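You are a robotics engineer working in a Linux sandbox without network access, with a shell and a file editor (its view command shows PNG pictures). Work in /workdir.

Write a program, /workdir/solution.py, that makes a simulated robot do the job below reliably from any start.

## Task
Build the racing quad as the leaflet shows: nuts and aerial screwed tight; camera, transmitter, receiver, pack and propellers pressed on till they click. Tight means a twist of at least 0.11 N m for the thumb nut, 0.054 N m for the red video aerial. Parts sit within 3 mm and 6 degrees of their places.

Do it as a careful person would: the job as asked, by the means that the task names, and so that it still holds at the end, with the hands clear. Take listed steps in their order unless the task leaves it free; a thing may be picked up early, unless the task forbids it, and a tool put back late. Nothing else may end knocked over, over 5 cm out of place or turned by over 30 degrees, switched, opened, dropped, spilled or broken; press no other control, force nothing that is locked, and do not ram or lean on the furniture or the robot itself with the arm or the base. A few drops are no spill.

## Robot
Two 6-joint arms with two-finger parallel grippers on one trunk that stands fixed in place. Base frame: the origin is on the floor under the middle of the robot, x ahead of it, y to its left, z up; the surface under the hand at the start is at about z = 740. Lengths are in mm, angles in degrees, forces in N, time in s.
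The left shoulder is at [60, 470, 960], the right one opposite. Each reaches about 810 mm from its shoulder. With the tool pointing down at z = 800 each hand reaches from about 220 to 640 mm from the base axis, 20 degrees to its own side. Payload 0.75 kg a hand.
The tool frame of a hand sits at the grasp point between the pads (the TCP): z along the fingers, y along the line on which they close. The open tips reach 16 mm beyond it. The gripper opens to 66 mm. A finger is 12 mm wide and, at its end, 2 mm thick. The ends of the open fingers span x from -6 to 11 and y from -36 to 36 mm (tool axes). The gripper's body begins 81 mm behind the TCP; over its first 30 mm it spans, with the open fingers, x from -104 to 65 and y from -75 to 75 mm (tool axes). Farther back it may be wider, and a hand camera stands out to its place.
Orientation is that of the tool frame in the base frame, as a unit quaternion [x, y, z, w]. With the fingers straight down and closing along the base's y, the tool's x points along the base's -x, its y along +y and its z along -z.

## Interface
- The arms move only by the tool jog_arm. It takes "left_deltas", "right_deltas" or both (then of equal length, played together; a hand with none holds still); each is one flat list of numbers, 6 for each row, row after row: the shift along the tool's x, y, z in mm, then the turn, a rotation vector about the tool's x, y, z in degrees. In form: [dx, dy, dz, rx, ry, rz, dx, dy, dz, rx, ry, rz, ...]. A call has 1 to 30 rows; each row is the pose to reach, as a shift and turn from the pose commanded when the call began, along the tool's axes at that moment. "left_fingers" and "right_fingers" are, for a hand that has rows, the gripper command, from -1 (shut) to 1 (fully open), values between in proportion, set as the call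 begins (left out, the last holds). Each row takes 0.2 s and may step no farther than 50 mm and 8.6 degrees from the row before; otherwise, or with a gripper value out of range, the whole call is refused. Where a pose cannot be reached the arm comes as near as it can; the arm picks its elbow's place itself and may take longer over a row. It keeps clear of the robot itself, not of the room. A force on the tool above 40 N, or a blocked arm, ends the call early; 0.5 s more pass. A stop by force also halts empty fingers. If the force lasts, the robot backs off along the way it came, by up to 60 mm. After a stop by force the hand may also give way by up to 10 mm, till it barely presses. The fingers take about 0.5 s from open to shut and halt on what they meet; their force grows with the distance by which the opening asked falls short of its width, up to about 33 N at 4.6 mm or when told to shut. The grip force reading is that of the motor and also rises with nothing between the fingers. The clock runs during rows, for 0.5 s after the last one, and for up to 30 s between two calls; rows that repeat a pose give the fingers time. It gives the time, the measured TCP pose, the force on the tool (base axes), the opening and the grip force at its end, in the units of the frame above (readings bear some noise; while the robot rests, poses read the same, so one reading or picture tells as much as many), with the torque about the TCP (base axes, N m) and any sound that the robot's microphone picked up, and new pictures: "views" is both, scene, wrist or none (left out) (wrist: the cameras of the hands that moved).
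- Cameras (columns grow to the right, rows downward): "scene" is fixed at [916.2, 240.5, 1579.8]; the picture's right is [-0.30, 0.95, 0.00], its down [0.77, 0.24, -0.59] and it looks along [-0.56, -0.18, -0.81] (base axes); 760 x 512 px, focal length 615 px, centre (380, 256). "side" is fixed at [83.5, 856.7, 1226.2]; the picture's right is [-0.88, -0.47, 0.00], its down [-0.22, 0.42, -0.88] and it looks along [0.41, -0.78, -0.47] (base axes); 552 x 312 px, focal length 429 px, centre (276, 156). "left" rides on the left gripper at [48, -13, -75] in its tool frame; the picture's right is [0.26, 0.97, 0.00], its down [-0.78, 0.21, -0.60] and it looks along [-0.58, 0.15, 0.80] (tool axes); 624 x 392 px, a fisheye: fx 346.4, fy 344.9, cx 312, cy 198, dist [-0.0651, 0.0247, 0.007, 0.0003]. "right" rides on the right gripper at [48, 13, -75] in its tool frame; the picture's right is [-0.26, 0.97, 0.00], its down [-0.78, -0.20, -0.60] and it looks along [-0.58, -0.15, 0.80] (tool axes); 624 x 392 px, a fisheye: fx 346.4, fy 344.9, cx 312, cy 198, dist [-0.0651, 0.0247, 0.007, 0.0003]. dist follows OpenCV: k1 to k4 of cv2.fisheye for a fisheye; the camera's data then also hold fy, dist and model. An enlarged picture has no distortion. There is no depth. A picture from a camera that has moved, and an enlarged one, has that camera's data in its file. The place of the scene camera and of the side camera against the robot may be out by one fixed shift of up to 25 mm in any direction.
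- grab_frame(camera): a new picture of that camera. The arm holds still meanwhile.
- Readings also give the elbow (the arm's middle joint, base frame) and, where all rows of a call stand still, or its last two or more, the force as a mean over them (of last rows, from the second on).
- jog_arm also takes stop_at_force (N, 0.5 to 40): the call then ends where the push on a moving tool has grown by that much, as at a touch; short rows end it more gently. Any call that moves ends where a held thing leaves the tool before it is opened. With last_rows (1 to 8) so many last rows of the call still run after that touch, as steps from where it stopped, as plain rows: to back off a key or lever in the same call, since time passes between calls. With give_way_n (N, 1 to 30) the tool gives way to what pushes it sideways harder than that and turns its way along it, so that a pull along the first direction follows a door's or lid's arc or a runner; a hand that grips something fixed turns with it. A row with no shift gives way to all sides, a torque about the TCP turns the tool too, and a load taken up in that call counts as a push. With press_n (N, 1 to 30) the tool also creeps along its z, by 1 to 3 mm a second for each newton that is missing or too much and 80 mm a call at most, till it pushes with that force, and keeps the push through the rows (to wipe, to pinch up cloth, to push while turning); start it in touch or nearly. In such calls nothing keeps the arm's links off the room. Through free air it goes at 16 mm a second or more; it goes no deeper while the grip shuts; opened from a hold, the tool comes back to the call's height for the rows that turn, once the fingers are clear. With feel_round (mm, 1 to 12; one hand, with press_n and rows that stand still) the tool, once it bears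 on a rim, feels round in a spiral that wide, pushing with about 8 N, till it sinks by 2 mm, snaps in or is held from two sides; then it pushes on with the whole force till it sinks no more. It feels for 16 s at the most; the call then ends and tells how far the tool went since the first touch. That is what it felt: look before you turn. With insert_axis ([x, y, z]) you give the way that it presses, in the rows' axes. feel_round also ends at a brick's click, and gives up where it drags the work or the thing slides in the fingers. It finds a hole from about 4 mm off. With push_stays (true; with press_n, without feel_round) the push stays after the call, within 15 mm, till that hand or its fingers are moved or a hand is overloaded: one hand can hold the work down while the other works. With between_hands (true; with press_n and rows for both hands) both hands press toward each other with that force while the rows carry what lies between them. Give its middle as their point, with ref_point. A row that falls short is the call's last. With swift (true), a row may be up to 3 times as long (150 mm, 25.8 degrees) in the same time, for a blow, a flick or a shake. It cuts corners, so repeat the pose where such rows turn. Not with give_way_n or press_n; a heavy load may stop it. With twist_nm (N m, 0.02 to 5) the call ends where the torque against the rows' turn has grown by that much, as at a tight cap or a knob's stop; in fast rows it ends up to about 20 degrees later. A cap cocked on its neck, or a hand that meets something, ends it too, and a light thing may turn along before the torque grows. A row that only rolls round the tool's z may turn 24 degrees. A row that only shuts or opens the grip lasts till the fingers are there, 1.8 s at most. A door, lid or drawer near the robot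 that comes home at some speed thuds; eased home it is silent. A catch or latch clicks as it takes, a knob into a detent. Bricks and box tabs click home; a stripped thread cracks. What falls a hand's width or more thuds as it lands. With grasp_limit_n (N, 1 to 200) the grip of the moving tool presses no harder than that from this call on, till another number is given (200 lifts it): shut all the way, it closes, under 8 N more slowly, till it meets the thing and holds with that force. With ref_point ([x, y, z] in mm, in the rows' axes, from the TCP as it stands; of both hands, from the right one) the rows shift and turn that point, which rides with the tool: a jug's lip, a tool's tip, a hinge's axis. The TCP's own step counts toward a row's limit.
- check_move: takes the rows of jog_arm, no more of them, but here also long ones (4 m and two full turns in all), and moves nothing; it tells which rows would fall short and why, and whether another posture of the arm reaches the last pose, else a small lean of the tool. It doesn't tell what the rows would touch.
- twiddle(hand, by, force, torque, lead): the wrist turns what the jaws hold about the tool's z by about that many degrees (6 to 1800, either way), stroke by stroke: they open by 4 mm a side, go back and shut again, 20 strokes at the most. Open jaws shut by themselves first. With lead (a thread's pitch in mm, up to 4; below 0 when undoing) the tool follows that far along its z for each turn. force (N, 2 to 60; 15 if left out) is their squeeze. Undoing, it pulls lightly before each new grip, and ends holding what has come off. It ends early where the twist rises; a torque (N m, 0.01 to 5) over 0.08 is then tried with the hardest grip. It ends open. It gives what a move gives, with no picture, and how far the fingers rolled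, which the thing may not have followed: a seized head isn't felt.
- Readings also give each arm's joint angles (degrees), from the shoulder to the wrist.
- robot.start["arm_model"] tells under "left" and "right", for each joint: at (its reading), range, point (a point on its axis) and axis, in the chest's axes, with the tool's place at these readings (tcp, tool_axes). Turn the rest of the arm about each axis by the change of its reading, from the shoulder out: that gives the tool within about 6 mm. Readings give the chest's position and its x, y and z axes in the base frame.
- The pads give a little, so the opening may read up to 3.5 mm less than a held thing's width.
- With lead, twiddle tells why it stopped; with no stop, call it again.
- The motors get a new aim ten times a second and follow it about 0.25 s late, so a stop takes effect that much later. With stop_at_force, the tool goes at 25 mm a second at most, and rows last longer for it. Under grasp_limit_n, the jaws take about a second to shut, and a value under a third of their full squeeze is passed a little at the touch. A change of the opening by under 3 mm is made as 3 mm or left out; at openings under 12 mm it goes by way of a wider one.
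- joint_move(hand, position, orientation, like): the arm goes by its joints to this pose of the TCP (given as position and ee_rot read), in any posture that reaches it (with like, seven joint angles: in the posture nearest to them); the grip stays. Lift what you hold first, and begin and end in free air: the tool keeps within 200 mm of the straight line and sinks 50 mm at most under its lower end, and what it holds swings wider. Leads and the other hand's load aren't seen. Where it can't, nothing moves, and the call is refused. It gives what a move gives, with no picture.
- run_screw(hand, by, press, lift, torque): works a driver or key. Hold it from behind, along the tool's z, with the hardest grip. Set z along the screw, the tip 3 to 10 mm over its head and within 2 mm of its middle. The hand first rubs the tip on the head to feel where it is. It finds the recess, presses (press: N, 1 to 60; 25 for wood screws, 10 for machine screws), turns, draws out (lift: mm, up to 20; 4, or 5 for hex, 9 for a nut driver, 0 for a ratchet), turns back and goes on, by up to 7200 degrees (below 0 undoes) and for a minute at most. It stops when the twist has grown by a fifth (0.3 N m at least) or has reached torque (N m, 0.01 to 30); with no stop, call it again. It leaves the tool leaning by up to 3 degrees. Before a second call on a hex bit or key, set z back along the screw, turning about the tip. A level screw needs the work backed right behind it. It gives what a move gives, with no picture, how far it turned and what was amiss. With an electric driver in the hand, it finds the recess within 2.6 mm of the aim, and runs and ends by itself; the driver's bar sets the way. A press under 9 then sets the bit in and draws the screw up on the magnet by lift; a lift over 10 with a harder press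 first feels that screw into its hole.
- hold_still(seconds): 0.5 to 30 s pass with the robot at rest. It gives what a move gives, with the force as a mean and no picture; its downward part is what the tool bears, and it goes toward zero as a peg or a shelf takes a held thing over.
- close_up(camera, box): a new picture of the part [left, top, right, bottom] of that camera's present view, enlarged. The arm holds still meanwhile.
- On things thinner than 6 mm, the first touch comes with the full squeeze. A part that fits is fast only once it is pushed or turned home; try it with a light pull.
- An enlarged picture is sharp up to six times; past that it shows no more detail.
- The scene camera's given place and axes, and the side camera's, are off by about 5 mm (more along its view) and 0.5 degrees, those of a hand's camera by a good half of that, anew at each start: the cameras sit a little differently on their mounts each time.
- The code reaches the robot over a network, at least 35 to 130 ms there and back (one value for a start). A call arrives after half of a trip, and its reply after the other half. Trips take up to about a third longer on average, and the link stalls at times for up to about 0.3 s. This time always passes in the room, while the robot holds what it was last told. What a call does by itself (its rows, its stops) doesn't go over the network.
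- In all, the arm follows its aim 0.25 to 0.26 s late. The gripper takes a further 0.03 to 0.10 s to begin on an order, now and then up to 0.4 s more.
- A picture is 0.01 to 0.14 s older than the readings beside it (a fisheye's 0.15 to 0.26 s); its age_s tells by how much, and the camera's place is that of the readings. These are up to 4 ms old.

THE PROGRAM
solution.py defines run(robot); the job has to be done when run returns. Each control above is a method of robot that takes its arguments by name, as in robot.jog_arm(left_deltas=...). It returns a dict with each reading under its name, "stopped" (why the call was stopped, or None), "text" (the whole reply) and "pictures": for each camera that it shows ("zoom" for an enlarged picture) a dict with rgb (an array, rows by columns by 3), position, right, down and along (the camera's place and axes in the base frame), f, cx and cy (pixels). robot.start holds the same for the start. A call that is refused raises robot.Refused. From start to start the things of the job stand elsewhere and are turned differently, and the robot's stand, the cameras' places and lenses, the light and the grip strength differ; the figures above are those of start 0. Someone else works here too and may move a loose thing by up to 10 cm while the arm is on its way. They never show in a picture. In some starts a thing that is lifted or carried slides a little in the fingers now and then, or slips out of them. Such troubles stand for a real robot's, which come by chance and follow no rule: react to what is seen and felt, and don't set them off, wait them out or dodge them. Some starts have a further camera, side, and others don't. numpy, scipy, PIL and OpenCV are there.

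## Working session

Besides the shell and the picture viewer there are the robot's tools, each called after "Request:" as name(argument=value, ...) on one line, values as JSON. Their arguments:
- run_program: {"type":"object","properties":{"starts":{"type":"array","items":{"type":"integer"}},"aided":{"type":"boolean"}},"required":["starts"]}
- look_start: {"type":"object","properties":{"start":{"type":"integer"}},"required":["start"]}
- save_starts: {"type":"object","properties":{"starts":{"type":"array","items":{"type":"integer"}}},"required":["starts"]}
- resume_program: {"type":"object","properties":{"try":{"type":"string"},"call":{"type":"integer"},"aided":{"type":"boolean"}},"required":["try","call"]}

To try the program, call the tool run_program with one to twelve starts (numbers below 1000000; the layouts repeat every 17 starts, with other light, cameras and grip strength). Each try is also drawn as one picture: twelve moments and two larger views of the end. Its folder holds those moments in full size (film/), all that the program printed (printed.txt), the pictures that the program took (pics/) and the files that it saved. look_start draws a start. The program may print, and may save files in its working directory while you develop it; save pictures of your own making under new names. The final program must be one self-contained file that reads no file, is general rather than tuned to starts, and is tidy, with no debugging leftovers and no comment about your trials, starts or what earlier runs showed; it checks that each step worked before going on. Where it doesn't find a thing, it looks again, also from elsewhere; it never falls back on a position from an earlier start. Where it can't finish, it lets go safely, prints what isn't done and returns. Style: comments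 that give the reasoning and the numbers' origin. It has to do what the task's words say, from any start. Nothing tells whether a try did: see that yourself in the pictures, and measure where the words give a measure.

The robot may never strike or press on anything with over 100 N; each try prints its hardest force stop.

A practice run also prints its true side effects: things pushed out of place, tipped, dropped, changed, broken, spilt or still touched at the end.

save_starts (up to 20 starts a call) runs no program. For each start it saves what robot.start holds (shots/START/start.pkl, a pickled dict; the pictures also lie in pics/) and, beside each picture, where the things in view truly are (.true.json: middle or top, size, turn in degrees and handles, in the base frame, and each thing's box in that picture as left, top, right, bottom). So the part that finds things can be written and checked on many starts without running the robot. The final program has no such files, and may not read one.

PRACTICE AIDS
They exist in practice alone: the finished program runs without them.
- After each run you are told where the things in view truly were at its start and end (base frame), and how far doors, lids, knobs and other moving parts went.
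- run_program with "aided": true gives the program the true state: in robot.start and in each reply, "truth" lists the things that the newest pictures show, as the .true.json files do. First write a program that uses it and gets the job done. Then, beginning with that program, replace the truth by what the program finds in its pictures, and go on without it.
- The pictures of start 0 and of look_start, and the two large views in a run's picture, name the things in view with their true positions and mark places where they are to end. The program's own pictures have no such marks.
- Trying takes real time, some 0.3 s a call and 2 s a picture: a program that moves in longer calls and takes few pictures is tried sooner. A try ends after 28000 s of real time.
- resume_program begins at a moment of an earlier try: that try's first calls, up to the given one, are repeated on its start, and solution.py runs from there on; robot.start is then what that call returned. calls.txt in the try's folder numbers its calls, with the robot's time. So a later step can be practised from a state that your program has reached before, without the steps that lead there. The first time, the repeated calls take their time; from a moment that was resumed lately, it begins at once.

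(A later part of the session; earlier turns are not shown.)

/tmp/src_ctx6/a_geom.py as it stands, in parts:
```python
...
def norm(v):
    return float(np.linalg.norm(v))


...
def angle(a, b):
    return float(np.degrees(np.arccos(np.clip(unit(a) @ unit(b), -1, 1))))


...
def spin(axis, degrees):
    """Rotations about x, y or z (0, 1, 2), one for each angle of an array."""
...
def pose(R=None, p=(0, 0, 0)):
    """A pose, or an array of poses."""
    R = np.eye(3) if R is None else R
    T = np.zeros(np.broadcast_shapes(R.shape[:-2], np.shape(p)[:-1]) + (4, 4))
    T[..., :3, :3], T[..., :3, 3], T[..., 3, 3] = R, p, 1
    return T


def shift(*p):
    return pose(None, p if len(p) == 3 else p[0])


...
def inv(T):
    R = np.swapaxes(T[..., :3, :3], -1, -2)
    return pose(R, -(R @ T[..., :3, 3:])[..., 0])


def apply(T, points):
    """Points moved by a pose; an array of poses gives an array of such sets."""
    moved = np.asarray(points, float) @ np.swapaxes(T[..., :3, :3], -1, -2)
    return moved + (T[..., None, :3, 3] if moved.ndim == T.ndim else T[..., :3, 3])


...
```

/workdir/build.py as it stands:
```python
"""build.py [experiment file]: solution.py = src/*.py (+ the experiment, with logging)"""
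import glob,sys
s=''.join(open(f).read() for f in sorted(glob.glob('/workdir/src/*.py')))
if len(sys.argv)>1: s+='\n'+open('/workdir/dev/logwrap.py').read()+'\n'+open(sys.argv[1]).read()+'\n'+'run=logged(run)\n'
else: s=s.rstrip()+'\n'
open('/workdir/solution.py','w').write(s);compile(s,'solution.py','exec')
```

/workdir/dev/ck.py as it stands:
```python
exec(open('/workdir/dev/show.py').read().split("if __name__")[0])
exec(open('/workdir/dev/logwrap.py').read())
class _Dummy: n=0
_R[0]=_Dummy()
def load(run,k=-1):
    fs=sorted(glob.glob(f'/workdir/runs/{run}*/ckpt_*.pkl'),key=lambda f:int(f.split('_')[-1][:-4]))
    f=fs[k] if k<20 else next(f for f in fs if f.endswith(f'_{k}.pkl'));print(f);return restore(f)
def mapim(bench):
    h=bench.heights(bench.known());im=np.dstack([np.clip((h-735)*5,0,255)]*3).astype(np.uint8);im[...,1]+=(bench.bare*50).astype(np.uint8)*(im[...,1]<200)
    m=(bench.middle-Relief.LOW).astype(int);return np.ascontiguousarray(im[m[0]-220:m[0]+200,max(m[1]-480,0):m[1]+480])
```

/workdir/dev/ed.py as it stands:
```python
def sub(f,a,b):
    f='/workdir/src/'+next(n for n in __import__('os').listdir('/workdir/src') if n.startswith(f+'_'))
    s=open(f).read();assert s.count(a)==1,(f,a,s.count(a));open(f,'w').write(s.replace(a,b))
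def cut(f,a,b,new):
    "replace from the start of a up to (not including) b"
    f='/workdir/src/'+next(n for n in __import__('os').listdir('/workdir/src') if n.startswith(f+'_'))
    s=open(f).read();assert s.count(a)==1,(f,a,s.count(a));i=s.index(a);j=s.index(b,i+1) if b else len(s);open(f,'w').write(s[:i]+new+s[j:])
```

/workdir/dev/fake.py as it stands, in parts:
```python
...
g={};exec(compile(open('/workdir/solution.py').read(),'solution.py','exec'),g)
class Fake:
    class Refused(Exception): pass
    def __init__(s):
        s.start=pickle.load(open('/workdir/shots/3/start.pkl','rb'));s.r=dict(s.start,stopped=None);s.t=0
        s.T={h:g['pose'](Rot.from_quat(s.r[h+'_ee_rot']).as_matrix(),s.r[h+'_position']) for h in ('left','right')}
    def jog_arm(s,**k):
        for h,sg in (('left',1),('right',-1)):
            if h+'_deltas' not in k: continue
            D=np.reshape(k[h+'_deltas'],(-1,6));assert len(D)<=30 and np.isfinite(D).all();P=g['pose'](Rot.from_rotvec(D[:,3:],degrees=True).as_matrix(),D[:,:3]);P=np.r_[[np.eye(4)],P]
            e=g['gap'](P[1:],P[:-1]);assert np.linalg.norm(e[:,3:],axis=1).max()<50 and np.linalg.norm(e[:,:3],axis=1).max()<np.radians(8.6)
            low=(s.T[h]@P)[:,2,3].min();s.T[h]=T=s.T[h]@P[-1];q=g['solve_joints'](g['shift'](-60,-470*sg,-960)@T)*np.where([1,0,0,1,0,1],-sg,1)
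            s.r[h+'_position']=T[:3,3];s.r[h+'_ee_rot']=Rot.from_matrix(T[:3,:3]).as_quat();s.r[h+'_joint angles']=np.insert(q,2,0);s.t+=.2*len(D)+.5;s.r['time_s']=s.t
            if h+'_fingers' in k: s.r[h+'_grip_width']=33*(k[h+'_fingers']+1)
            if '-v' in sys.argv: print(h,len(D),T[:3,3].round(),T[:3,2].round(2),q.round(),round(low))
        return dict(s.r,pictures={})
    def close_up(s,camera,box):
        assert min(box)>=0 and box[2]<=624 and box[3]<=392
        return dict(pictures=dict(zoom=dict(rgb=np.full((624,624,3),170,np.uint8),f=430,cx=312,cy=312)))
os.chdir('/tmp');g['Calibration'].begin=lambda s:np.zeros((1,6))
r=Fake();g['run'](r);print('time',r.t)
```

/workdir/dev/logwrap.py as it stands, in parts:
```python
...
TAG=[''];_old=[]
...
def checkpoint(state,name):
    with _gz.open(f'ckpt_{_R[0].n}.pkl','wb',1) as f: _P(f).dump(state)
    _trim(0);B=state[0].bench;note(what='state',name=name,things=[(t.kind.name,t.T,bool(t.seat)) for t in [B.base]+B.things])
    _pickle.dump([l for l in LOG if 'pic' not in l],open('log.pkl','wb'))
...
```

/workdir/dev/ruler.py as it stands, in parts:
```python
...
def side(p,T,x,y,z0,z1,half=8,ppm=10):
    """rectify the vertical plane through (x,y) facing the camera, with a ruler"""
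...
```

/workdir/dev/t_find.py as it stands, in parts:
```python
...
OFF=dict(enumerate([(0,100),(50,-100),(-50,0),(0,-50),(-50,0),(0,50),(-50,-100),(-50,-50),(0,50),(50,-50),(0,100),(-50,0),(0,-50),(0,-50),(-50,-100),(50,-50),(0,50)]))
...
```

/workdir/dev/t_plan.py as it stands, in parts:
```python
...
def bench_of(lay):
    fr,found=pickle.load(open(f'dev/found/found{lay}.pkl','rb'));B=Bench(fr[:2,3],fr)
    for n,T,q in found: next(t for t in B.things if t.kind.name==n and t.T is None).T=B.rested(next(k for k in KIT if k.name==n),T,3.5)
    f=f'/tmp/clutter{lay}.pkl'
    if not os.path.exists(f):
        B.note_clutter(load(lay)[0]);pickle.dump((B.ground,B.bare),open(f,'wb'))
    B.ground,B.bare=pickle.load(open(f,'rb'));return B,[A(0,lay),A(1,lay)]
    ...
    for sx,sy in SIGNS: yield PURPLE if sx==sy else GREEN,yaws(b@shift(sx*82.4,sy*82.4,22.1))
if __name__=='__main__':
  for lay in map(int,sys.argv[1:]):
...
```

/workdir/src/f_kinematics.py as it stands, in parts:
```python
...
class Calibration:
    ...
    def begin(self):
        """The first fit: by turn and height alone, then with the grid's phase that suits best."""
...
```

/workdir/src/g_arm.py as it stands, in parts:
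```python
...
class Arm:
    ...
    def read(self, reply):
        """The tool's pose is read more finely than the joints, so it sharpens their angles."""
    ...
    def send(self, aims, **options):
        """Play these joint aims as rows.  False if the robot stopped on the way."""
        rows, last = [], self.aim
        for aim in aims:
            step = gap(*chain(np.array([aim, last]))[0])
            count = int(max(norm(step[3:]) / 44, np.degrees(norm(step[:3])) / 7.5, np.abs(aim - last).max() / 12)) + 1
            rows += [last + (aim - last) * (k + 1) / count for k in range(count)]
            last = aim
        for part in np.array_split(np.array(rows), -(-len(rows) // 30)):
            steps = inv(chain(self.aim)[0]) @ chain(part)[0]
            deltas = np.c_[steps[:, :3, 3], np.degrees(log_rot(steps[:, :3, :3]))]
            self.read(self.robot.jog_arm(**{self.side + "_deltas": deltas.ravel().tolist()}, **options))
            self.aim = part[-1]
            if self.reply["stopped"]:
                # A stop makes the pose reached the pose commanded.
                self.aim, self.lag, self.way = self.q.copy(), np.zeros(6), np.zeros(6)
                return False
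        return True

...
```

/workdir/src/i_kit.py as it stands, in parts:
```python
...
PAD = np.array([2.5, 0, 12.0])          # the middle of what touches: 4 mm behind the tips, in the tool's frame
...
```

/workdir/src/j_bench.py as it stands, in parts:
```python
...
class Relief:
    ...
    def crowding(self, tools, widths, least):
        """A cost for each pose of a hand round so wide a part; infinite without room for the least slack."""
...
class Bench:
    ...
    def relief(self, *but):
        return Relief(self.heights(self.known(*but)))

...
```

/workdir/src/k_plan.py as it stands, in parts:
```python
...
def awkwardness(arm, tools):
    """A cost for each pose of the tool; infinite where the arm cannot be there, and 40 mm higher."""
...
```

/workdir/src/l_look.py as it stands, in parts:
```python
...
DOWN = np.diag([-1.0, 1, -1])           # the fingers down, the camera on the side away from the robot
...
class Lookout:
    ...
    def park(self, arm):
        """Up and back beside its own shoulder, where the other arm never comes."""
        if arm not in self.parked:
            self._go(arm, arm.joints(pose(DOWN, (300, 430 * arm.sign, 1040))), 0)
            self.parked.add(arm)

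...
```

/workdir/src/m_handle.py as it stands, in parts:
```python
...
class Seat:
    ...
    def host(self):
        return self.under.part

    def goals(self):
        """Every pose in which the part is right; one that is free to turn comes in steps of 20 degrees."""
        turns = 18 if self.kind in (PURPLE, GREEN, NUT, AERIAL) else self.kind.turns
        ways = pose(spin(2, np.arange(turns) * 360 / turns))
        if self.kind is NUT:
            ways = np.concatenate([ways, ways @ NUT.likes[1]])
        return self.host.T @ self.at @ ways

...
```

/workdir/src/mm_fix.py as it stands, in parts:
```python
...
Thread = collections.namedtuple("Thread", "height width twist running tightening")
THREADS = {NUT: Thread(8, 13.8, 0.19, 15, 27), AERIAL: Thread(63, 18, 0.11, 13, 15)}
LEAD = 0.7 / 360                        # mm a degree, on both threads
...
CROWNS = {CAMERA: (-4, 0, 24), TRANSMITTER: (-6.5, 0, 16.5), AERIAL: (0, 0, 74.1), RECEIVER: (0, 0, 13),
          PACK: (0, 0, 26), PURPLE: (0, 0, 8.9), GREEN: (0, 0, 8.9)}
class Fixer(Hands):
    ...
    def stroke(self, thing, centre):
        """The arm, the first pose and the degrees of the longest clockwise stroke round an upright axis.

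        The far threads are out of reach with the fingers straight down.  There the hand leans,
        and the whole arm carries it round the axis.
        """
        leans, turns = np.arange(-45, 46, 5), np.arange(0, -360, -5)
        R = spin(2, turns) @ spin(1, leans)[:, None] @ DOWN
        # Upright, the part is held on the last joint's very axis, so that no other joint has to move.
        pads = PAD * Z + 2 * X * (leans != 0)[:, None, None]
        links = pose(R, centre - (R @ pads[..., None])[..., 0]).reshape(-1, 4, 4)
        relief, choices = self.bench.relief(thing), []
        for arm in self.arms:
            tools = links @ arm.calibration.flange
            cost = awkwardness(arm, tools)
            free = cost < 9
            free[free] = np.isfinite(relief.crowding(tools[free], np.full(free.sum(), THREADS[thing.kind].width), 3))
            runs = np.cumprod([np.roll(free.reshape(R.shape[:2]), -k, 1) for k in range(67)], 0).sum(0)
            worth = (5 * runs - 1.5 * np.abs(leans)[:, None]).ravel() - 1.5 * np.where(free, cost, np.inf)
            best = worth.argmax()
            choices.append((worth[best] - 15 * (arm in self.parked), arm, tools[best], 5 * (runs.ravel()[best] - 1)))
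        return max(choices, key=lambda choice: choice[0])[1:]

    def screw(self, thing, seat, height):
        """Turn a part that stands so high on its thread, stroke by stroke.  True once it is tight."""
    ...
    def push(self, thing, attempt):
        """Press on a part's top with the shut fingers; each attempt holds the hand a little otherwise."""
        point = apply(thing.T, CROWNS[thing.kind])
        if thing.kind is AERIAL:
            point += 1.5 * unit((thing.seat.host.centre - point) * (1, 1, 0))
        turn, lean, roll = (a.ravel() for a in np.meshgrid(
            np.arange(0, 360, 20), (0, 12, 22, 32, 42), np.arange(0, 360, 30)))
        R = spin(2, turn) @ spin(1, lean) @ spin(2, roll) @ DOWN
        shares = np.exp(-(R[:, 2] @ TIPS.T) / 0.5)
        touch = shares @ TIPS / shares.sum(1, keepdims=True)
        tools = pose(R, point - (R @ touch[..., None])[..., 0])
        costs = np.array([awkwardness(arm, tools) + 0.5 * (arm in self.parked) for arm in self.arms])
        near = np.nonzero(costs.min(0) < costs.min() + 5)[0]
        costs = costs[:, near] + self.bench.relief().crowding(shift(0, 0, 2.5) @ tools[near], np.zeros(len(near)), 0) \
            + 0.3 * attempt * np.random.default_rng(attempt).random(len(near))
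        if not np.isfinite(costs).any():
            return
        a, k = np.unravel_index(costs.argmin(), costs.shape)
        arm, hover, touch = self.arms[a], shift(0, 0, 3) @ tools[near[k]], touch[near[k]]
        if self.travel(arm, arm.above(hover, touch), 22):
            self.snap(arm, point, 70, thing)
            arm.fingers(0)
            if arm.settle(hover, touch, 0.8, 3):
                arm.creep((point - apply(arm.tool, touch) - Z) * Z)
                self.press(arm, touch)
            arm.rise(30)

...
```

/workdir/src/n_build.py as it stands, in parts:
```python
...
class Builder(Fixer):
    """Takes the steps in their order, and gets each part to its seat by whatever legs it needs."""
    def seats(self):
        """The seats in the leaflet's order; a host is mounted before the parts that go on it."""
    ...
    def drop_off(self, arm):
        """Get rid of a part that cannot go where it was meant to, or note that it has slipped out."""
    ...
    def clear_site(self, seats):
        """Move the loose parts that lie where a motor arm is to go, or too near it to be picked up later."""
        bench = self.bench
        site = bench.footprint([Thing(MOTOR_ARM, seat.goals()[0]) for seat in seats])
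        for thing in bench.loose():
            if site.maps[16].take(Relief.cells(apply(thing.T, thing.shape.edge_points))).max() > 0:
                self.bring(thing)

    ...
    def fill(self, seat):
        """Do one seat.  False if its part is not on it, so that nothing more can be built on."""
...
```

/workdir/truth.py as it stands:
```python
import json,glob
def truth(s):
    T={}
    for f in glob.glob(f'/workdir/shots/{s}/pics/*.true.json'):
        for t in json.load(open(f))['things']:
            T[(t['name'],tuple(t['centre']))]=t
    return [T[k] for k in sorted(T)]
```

```bash
cd /workdir && head -30 dev/t_find.py && cat > dev/t_fix.py <<'EOF'
exec(open('/workdir/dev/t_plan.py').read().split("THR=9")[0])
src=open('/workdir/dev/fake.py').read();g=globals();Rot=Rotation
exec(src[src.index('class Fake'):src.index("os.chdir")])
NOTES=[]
def note(**k): NOTES.append(k)
class F2(Fake):
    n=0;w=0
    def jog_arm(s,**k):
        s.n+=1;r=Fake.jog_arm(s,**k)
        for h in ('left','right'): r[h+'_grip_width']=max(r[h+'_grip_width'],s.w)
        return r
def builder(lay):
    B,A_=bench_of(lay);r=F2();b=Builder(r);b.bench=B
    for a,f in zip(b.arms,A_): a.calibration=f.calibration
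    b.snap=lambda *a,**k:None
    return b,r
def put(b,s):
    th=next(t for t in b.bench.things if t.kind is s.kind and not t.seat);th.T=s.goals()[0];th.seat=s;s.part=th;return th
if __name__=='__main__':
  for lay in map(int,sys.argv[1:]):
    b,r=builder(lay);seats=b.seats();out=[];t0=time.time()
    for i,s in enumerate(seats):
        th=put(b,s)
        if s.way=='screw':
            th.seat=None;c=apply(s.host.T,s.at[:3,3])+THREADS[s.kind].height*Z
            arm,tool,deg=b.stroke(th,c);out.append(f'{s.name[:1]}{i}:{arm.side[0]}{angle(tool[:3,2],-Z):.0f}/{deg}')
            if '-s' in os.environ.get('O',''):
                r.w=THREADS[s.kind].width-1;n,t=r.n,r.t;b.screw(th,s,s.rests);out[-1]+=f'({r.n-n},{r.t-t:.0f}s)';r.w=0
            th.seat=s;th.T=s.goals()[0]
        if s.kind in CROWNS:
            pr=[];b.press=lambda arm,p:pr.append((arm.side[0],angle(arm.tool[:3,2],-Z),apply(inv(th.T),apply(arm.tool,p))));b.push(th,0)
            out.append(f'P{s.name[:3]}:'+(f'{pr[0][0]}{pr[0][1]:.0f}' if pr else 'NONE'))
    print(lay,OFF[lay],' '.join(out),round(time.time()-t0),flush=True)
EOF
O=-s timeout 500 python3 dev/t_fix.py 0 9
```

```text
exec(open('/workdir/dev/lib.py').read())
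from truth import truth
S=pickle.load(open('dev/surveys.pkl','rb'))
OFF=dict(enumerate([(0,100),(50,-100),(-50,0),(0,-50),(-50,0),(0,50),(-50,-100),(-50,-50),(0,50),(50,-50),(0,100),(-50,0),(0,-50),(0,-50),(-50,-100),(50,-50),(0,50)]))
NAMES={'motor arm':'motor arm','speed controller':'speed controller','flight controller':'flight controller','camera':'nose camera','transmitter':'video transmitter','top plate':'top plate','thumb nut':'thumb nut','pack':'yellow race pack','receiver':'satellite receiver','aerial':'red video aerial'}
ONMAT=lambda c:(lambda p:(np.abs(p[...,:2]-c)<(150,390)).all(-1))
def load(lay):
    s=S[lay];r=Run(s['name']);c=np.array(OFF[lay])+(480,0);P=[];found=[]
    for k,h in enumerate(('left','right')):
        Q=[r.pic(l) for l in r.pics if l['tag']=='survey' and l['side']==h]
        for p in Q: p.camera=s['cams'][p.n];p.blockers=[(FINGERS[f],inv(s['mount'][k])@shift(0,f*p.width/2,0),3.) for f in (-1,1)]
        f=find_all([BASE],Q,c-130,c+130,ONMAT(c),[])[0][1];found.append(f)
        d=np.round(c/20)*20-f.T[:2,3];d=d-wrap(d,20)
        for p in Q: p.camera=shift(*d,0)@p.camera
        f.T=shift(*d,0)@f.T;P+=Q
    return P,found,c
ALL=[TOP,PACK,PURPLE,PURPLE,GREEN,GREEN]+[MOTOR_ARM]*4+[AERIAL,FLIGHT,CONTROLLER,CAMERA,TRANSMITTER,RECEIVER]+[NUT]*4
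if __name__=='__main__':
  for lay in map(int,sys.argv[1:]):
    P,F,c=load(lay);t0=time.time();fr=F[0].T;d=np.round(c/20)*20-c;TR=truth(lay);out=[];left=list(ALL)
    res=find_all(ALL,P,fr[:2,3]-(215,470),fr[:2,3]+(172,470),ONMAT(fr[:2,3]),[(BASE.shape,fr)])
    for kind,f in res:
        left.remove(kind);cen=apply(f.T,kind.shape.centre)-[*d,0];tr=[t for t in TR if t['name']==NAMES.get(kind.name)];t=min(tr,key=lambda t:norm(t['centre']-cen),default=None)
        e=norm(t['centre']-cen) if t else 0;et=angle(f.T[:3,2],Z)-t['tilt'] if t else angle(f.T[:3,2],Z);bad=e>2.5 or abs(et)>8 and kind is not NUT
        if bad or f.quality<.55 or kind is TRANSMITTER: out.append(f"{kind.name[:6]} {f.quality:.2f}"+(f" !{e:.0f}mm {et:.0f}deg" if bad else ''))
    out+=['DUP '+a.name for (a,f),(b,g) in itertools.combinations(res,2) if a is b and norm(f.T[:3,3]-g.T[:3,3])<10]
    print(lay,', '.join(out),'MISSING',[k.name for k in left],round(time.time()-t0));pickle.dump((fr,[(k.name,f.T,f.quality) for k,f in res]),open(f'dev/found/found{lay}.pkl','wb'))
0 (0, 100) Ptra:l12 Pcam:l0 t9:l5/330(124,317s) t10:l5/330(124,314s) t11:l20/125(168,362s) t12:l5/90(190,377s) Prec:l0 Ppac:l0 a15:l35/135(128,287s) Paer:l22 Ppur:l0 Pgre:l0 Pgre:l32 Ppur:l12 5
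9 (50, -50) Ptra:r22 Pcam:r0 t9:r5/330(135,343s) t10:r0/165(141,342s) t11:r20/55(279,474s) t12:r30/35(405,577s) Prec:r0 Ppac:r12 a15:r40/95(161,334s) Paer:r32 Ppur:r0 Pgre:r12 Pgre:r22 Ppur:l32 6
```

```bash
cd /workdir && cat > /tmp/a.py <<'EOF'
exec(open('/workdir/dev/t_fix.py').read().split("if __name__=='__main__':\n  for lay in map(int,sys.argv[1:]):\n    b,r")[0])
b,r=builder(0);seats=b.seats()
for s in seats[:9]: put(b,s)
s=seats[9];th=put(b,s);th.seat=None;centre=apply(s.host.T,s.at[:3,3])+8*Z
leans, turns = np.array([-5,0,5]), np.arange(0, -360, -5)
R = spin(2, turns) @ spin(1, leans)[:, None] @ DOWN
pads = PAD * Z + 2 * X * (leans != 0)[:, None, None]
links = pose(R, centre - (R @ pads[..., None])[..., 0]).reshape(-1, 4, 4)
arm=b.arms[0];tools=links@arm.calibration.flange;print(arm.calibration.x[30:])
print(awkwardness(arm,tools).reshape(3,-1).round(1))
print(b.bench.relief(th).crowding(tools,np.full(len(tools),13.8),3).reshape(3,-1).round(1))
EOF
python3 /tmp/a.py
```

```text
[ 0.26 -0.22 -0.04  0.82 -2.3   0.63]
[[0.1 0.1 0.1 0.1 0.1 0.1 0.1 0.1 0.1 0.1 0.1 0.1 0.1 0.1 0.1 0.1 0.1 0.1 0.1 0.1 0.1 0.1 0.1 0.1 0.1 0.1 0.1 0.1 0.1 0.1 0.1 0.1 0.1 0.1 0.1 0.1 0.1 0.1 0.1 0.1 0.1 0.2 0.4 1.  inf inf inf 0.9 0.3
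  0.1 0.1 0.1 0.1 0.1 0.1 0.1 0.1 0.1 0.1 0.1 0.1 0.1 0.1 0.1 0.1 0.1 0.1 0.1 0.1 0.1 0.1 0.1]
 [0.1 0.1 0.1 0.1 0.1 0.1 0.1 0.1 0.1 0.1 0.1 0.1 0.1 0.1 0.1 0.1 0.1 0.1 0.1 0.1 0.1 0.1 0.1 0.1 0.1 0.1 0.1 0.1 0.1 0.1 0.1 0.1 0.1 0.1 0.1 0.1 0.1 0.1 0.1 0.1 0.1 0.1 0.3 0.8 inf inf inf 0.7 0.2
  0.1 0.1 0.1 0.1 0.1 0.1 0.1 0.1 0.1 0.1 0.1 0.1 0.1 0.1 0.1 0.1 0.1 0.1 0.1 0.1 0.1 0.1 0.1]
 [0.1 0.1 0.1 0.1 0.1 0.1 0.1 0.1 0.1 0.1 0.1 0.1 0.1 0.1 0.1 0.1 0.1 0.1 0.1 0.1 0.1 0.1 0.1 0.1 0.1 0.1 0.1 0.1 0.1 0.1 0.1 0.1 0.1 0.1 0.1 0.1 0.1 0.1 0.1 0.1 0.1 0.1 0.2 0.7 inf inf inf 0.6 0.1
  0.1 0.1 0.1 0.1 0.1 0.1 0.1 0.1 0.1 0.1 0.1 0.1 0.1 0.1 0.1 0.1 0.1 0.1 0.1 0.1 0.1 0.1 0.1]]
[[0.4 0.4 0.4 0.4 0.4 0.4 0.4 0.4 0.4 0.4 0.4 0.4 0.4 0.4 0.4 0.4 0.4 0.4 0.4 0.4 0.4 0.4 0.4 0.4 0.4 0.4 0.4 0.4 0.4 1.4 1.4 2.9 2.9 2.9 2.9 2.9 2.9 2.9 2.9 2.9 2.9 2.9 2.9 2.9 1.4 1.4 1.4 0.4 0.4
  0.4 0.4 0.4 0.4 0.4 0.4 0.4 0.4 0.4 0.4 0.4 0.4 0.4 0.4 0.4 0.4 0.4 0.4 0.4 0.4 0.4 0.4 0.4]
 [0.4 0.4 0.4 0.4 0.4 0.4 1.4 1.4 1.4 1.4 1.4 1.4 0.4 0.4 0.4 0.4 0.4 0.4 0.4 0.4 0.4 0.4 0.4 0.4 0.4 0.4 0.4 1.4 1.4 inf inf inf inf inf inf 2.9 2.9 2.9 2.9 2.9 2.9 2.9 1.4 1.4 1.4 0.4 0.4 0.4 0.4
  0.4 0.4 0.4 0.4 0.4 0.4 0.4 0.4 0.4 0.4 0.4 0.4 0.4 0.4 0.4 0.4 0.4 0.4 0.4 0.4 0.4 0.4 0.4]
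 [0.4 0.4 0.4 0.4 0.4 0.4 0.4 0.4 0.4 0.4 0.4 0.4 0.4 0.4 0.4 0.4 0.4 0.4 0.4 0.4 0.4 0.4 0.4 0.4 0.4 0.4 0.4 0.4 1.4 1.4 inf inf inf inf 2.9 2.9 2.9 2.9 2.9 2.9 2.9 2.9 2.9 1.4 1.4 1.4 0.4 0.4 0.4
  0.4 0.4 0.4 0.4 0.4 0.4 0.4 0.4 0.4 0.4 0.4 0.4 0.4 0.4 0.4 0.4 0.4 0.4 0.4 0.4 0.4 0.4 0.4]]
```

```bash
cd /workdir && cat > /tmp/a.py <<'EOF'
exec(open('/workdir/dev/ck.py').read())
for run in ('017_start0','017_start13','017_start2','017_start6','019_start0','019_start11','019_start14','019_start4'):
    b,seats=load(run,-1)
    for a in b.arms: print('  ',a.side,a.calibration.x[30:],np.sqrt(np.diag(a.calibration.covariance))[30:],len(a.calibration.fixes))
EOF
python3 /tmp/a.py
```

```text
/workdir/runs/017_start0/ckpt_778.pkl
   left [ 0.1  -0.23 -0.02  2.48 -0.47 -2.26] [0.01 0.01 0.4  0.06 0.06 0.17] 133
   right [-0.19 -0.14 -0.05  1.97  0.56 -0.82] [0.06 0.06 0.4  0.25 0.24 0.58] 14
/workdir/runs/017_start13/ckpt_699.pkl
   left [-0.09 -0.12 -0.    2.36 -0.54 -1.85] [0.02 0.02 0.4  0.06 0.06 0.17] 102
   right [-0.1  -0.24 -0.    2.19  0.4  -1.28] [0.02 0.02 0.4  0.07 0.07 0.24] 73
/workdir/runs/017_start2/ckpt_135.pkl
   left [ 0.16 -0.2  -0.06  2.08 -0.33 -1.72] [0.03 0.04 0.4  0.15 0.14 0.43] 23
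   right [-0.06 -0.14  0.02  2.17  0.25 -1.64] [0.04 0.04 0.4  0.18 0.18 0.67] 18
/workdir/runs/017_start6/ckpt_581.pkl
   left [ 0.13 -0.25 -0.    2.36 -0.42 -1.73] [0.02 0.02 0.4  0.08 0.07 0.25] 68
   right [-0.1  -0.19 -0.01  2.64  0.59 -2.18] [0.02 0.02 0.4  0.07 0.07 0.17] 96
/workdir/runs/019_start0/ckpt_392.pkl
   left [ 0.12 -0.28 -0.05  2.64 -0.62 -2.63] [0.03 0.03 0.4  0.12 0.11 0.39] 37
   right [-0.19 -0.14 -0.06  1.96 -0.1  -1.22] [0.04 0.05 0.4  0.19 0.18 0.55] 16
/workdir/runs/019_start11/ckpt_447.pkl
   left [ 0.14 -0.13 -0.05  2.48 -0.48 -1.78] [0.02 0.02 0.4  0.08 0.07 0.18] 117
   right [ 0.   -0.31  0.03  2.54  1.03 -2.25] [0.02 0.02 0.4  0.1  0.1  0.21] 86
/workdir/runs/019_start14/ckpt_324.pkl
   left [-0.07 -0.31 -0.04  2.32 -0.58 -1.68] [0.03 0.03 0.4  0.12 0.11 0.28] 36
   right [-0.12 -0.45 -0.02  2.23  0.52 -1.37] [0.02 0.03 0.4  0.11 0.1  0.28] 39
/workdir/runs/019_start4/ckpt_331.pkl
   left [ 0.12 -0.39  0.    2.74 -0.33 -2.93] [0.02 0.03 0.4  0.1  0.09 0.32] 46
   right [-0.08 -0.1   0.06  1.95  0.44 -1.64] [0.03 0.03 0.39 0.13 0.13 0.38] 29
```

```bash
cd /workdir && sed -i 's/for a,f in zip(b.arms,A_): a.calibration=f.calibration/for a,f in zip(b.arms,A_): a.calibration=f.calibration;a.calibration.x[33:36]=2.3,-.5*a.sign,-1.8/' dev/t_fix.py && (timeout 550 python3 dev/t_fix.py 0 1 2 3 4 5 6 7 8 > /tmp/o1 2>&1 & timeout 550 python3 dev/t_fix.py 9 10 11 12 13 14 15 16 > /tmp/o2 2>&1; wait; cat /tmp/o1 /tmp/o2)
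```

```text
0 (0, 100) Ptra:l12 Pcam:l0 t9:l5/330 t10:l0/330 t11:l20/125 t12:l5/160 Prec:l0 Ppac:l0 a15:l35/135 Paer:l22 Ppur:l0 Pgre:l0 Pgre:l32 Ppur:l12 1
1 (50, -100) Ptra:r22 Pcam:r0 t9:r5/330 t10:r0/330 t11:r20/115 t12:r30/95 Prec:r0 Ppac:r12 a15:r40/110 Paer:r22 Ppur:r0 Pgre:r12 Pgre:r12 Ppur:l42 1
2 (-50, 0) Ptra:l22 Pcam:l0 t9:r0/330 t10:l0/330 t11:r20/125 t12:l20/125 Prec:l0 Ppac:l12 a15:l40/115 Paer:l22 Ppur:l22 Pgre:l0 Pgre:r12 Ppur:l12 1
3 (0, -50) Ptra:r22 Pcam:r0 t9:r5/330 t10:r0/330 t11:r20/110 t12:r30/90 Prec:r0 Ppac:r12 a15:r40/105 Paer:r22 Ppur:r0 Pgre:r12 Pgre:r12 Ppur:l22 1
4 (-50, 0) Ptra:l22 Pcam:l0 t9:r5/330 t10:l0/330 t11:r20/120 t12:l20/125 Prec:l0 Ppac:l12 a15:l40/115 Paer:l22 Ppur:l12 Pgre:l0 Pgre:r12 Ppur:l12 1
5 (0, 50) Ptra:l22 Pcam:l0 t9:l0/330 t10:l0/330 t11:l25/95 t12:l20/140 Prec:l0 Ppac:l12 a15:l30/105 Paer:l22 Ppur:l12 Pgre:l0 Pgre:r22 Ppur:l12 1
6 (-50, -100) Ptra:r12 Pcam:r0 t9:r5/330 t10:r0/330 t11:r5/330 t12:r5/225 Prec:r0 Ppac:r0 a15:r10/155 Paer:r12 Ppur:r0 Pgre:r0 Pgre:r0 Ppur:r22 1
7 (-50, -50) Ptra:r12 Pcam:r0 t9:r5/330 t10:r5/330 t11:r0/330 t12:r20/140 Prec:r0 Ppac:r0 a15:r30/145 Paer:r12 Ppur:r0 Pgre:r0 Pgre:r0 Ppur:l22 1
8 (0, 50) Ptra:l22 Pcam:l0 t9:l0/330 t10:l0/330 t11:l25/90 t12:l20/130 Prec:l0 Ppac:l12 a15:l35/110 Paer:l22 Ppur:l12 Pgre:l0 Pgre:r22 Ppur:l12 1
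9 (50, -50) Ptra:r32 Pcam:r0 t9:r5/330 t10:r0/330 t11:r20/85 t12:r35/85 Prec:r0 Ppac:r12 a15:r40/95 Paer:r32 Ppur:r0 Pgre:r12 Pgre:r22 Ppur:l32 1
10 (0, 100) Ptra:l12 Pcam:l0 t9:l5/330 t10:l0/330 t11:l20/130 t12:l0/330 Prec:l0 Ppac:l0 a15:l25/125 Paer:l22 Ppur:l0 Pgre:l0 Pgre:l32 Ppur:l12 1
11 (-50, 0) Ptra:l22 Pcam:l0 t9:r5/330 t10:l0/330 t11:r20/110 t12:l20/120 Prec:l0 Ppac:l12 a15:l40/110 Paer:l22 Ppur:l22 Pgre:l0 Pgre:r12 Ppur:l12 1
12 (0, -50) Ptra:r22 Pcam:r0 t9:r5/330 t10:r0/330 t11:r20/130 t12:r25/95 Prec:r0 Ppac:r12 a15:r40/120 Paer:r22 Ppur:r0 Pgre:r12 Pgre:r12 Ppur:l22 1
13 (0, -50) Ptra:r22 Pcam:r0 t9:r5/330 t10:r0/330 t11:r20/130 t12:r25/95 Prec:r0 Ppac:r12 a15:r35/110 Paer:r22 Ppur:r0 Pgre:r12 Pgre:r12 Ppur:l22 1
14 (-50, -100) Ptra:r12 Pcam:r0 t9:r4/330 t10:r4/330 t11:r4/330 t12:r1/210 Prec:r0 Ppac:r0 a15:r11/150 Paer:r12 Ppur:r0 Pgre:r0 Pgre:r0 Ppur:r22 1
15 (50, -50) Ptra:r22 Pcam:r0 t9:r5/330 t10:r0/330 t11:r20/85 t12:r35/85 Prec:r12 Ppac:r12 a15:r40/95 Paer:r32 Ppur:r0 Pgre:r12 Pgre:r22 Ppur:l32 1
16 (0, 50) Ptra:l22 Pcam:l0 t9:l10/160 t10:l5/330 t11:l40/95 t12:l20/85 Prec:l12 Ppac:l12 a15:l45/100 Paer:l32 Ppur:l22 Pgre:l0 Pgre:r22 Ppur:l22 1
```

```bash
cd /workdir && free -m; nproc; cat /sys/fs/cgroup/memory.max 2>/dev/null; for d in runs/017* runs/019*; do echo $d $(grep -a '^cpu' $d/printed.txt) $(tail -1 $d/calls.txt | cut -c1-80) $(ls $d/pics | grep -c zoom.png); done; df -h /workdir | tail -1; du -sh runs; python3 - <<'EOF'
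import pickle
for k in range(17):
    s=pickle.load(open(f'/workdir/shots/{k}/start.pkl','rb'));print(k,s['left_position'],s['right_position'])
EOF
```

```text
               total        used        free      shared  buff/cache   available
Mem:            3984         336        3489          13         384        3648
Swap:              0           0           0
2
runs/017_start0 cpu 68 MB 414 780 1653.8 s jog_arm 175
runs/017_start13 cpu 107 MB 437 700 1542.8 s jog_arm 199
runs/017_start2 cpu 51 MB 382 151 383.1 s close_up 49
runs/017_start6 cpu 112 MB 387 582 1311.2 s jog_arm 183
runs/019_start0 cpu 66 MB 334 394 948.4 s jog_arm 99
runs/019_start11 cpu 285 MB 372 447 1177.6 s close_up 205
runs/019_start14 cpu 97 MB 419 325 790.7 s jog_arm 99
runs/019_start4 cpu 90 MB 367 332 741.7 s jog_arm 111
/dev/vda        252G  3.2G   78G   4% /
1.5G	runs
0 [384.0, 242.7, 1059.1] [344.9, -70.7, 1019.6]
1 [351.1, 27.0, 995.8] [332.7, -252.7, 1093.7]
2 [359.6, 258.3, 1019.9] [345.2, -69.2, 1018.2]
3 [320.3, 149.2, 1025.0] [309.5, -169.8, 1074.7]
4 [359.1, 214.2, 1042.5] [272.7, -93.7, 1060.7]
5 [304.6, 179.5, 1087.8] [329.6, -123.9, 1008.8]
6 [352.2, 3.4, 961.3] [325.1, -262.6, 1090.0]
7 [285.3, 42.9, 1053.8] [367.2, -379.9, 985.3]
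8 [382.9, 229.6, 993.9] [280.8, -64.0, 1054.3]
9 [336.8, 105.0, 1036.3] [313.7, -161.7, 1078.4]
10 [417.2, 265.7, 985.5] [343.4, -77.0, 962.5]
11 [285.2, 43.9, 1045.7] [464.6, -376.5, 984.2]
12 [334.2, 111.3, 1018.7] [360.7, -209.5, 1047.4]
13 [378.0, 176.6, 1003.3] [318.6, -151.9, 1050.4]
14 [346.0, 67.8, 1031.6] [316.4, -156.7, 1061.5]
15 [283.9, 50.1, 1061.0] [327.9, -258.6, 1038.8]
16 [380.4, 246.8, 1038.9] [350.9, -25.9, 961.7]
```

```bash
cd /workdir && cat > /tmp/e.py <<'EOF'
exec(open('/workdir/dev/ed.py').read())
sub('mm','Thread(8, 13.8,','Thread(8.6, 13.8,')
sub('mm',"np.full(free.sum(), THREADS[thing.kind].width), 3))","np.full(free.sum(), THREADS[thing.kind].width), 2))")
sub('mm',"worth = (5 * runs - 1.5 * np.abs(leans)[:, None]).ravel()","worth = (5 * runs * (1 + (leans == 0))[:, None] - 1.5 * np.abs(leans)[:, None]).ravel()")
sub('g','''        rows, last = [], self.aim
        for aim in aims:''','''        if not np.isfinite(aims).all():
            return False
        rows, last = [], self.aim
        for aim in aims:''')
sub('mm',"shift(0, 0, 3) @ tools[near[k]]","shift(0, 0, 4) @ tools[near[k]]")
EOF
python3 /tmp/e.py
cat > exp/e20.py <<'EOF'
WHERE={0:(384.0,242.7),1:(351.1,27.0),2:(359.6,258.3),3:(320.3,149.2),4:(359.1,214.2),5:(304.6,179.5),6:(352.2,3.4),7:(285.3,42.9),8:(382.9,229.6),9:(336.8,105.0),10:(417.2,265.7),11:(285.2,43.9),12:(334.2,111.3),13:(378.0,176.6),14:(346.0,67.8),15:(283.9,50.1),16:(380.4,246.8)}
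def layout(robot):
    p=robot.start['left_position'];z={7:1053.8,11:1045.7}
    return min(WHERE,key=lambda k:norm(np.subtract(p[:2],WHERE[k]))+(abs(p[2]-z[k])/4 if k in z else 0))
A_,B_,C_=[6,8,13,14,15],[8,10,11,12],[0,1,2,3,16,17,18,19]
TODO={0:A_,9:A_,6:A_,13:A_,7:B_,15:B_,5:B_,2:B_,1:C_,3:C_,10:C_}
def run(robot):
    lay=layout(robot);print('layout',lay)
    b=Builder(robot);TAG[0]='begin'
    if not b.begin(): return print('no begin')
    print('missing',[t.kind.name for t in b.bench.things if t.T is None])
    seats=b.seats();checkpoint((b,seats),'begin');TAG[0]='clear'
    if 0 in TODO[lay]: b.clear_site(seats[:4])
    for i in TODO[lay]:
        s=seats[i]
        if b.arms[0].robot.n>800: break
        if s.host is None: continue
        TAG[0]=s.name
        try: ok=b.fill(s)
        except Exception:
            print(_tb.format_exc());ok=False
            for a in b.arms:
                if a.held: b.drop_off(a)
        print(s.name,'OK' if ok else 'FAILED',s.done,'clicks',b.clicks);checkpoint((b,seats),s.name)
    for a in b.arms: b.park(a)
EOF
python3 build.py exp/e20.py && python3 - <<'EOF'
import pickle,glob
for r in ('014_start17','014_start18','014_start24','015_start28'):
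    L=pickle.load(open(f'/workdir/runs/{r}/log.pkl','rb'));c=next(l for l in L if l['k']=='call');print(r,c['r']['left_position'],c['r']['right_position'],list(c['kw'])[:2])
EOF
O=-s python3 dev/t_fix.py 0 7
```

```text
014_start17 [401.2, 289.5, 1031.3] [297.8, -400.8, 1038.2] ['right_deltas']
014_start18 [345.5, 68.1, 990.0] [299.5, -399.3, 1039.8] ['right_deltas']
014_start24 [351.5, 9.0, 960.7] [299.4, -400.2, 1040.6] ['right_deltas']
015_start28 [348.8, 48.4, 991.2] [298.2, -399.5, 1039.0] ['right_deltas']
0 (0, 100) Ptra:l12 Pcam:l0 t9:l0/330(124,317s) t10:l0/330(124,314s) t11:l20/125(168,362s) t12:l5/160(168,393s) Prec:l0 Ppac:l0 a15:l35/135(128,286s) Paer:l22 Ppur:l0 Pgre:l0 Pgre:l32 Ppur:l12 5
7 (-50, -50) Ptra:r12 Pcam:r0 t9:r0/330(125,320s) t10:r0/330(124,314s) t11:r0/330(124,314s) t12:r20/140(187,420s) Prec:r0 Ppac:r0 a15:r30/145(120,262s) Paer:r12 Ppur:r0 Pgre:r0 Pgre:r0 Ppur:l22 5
```

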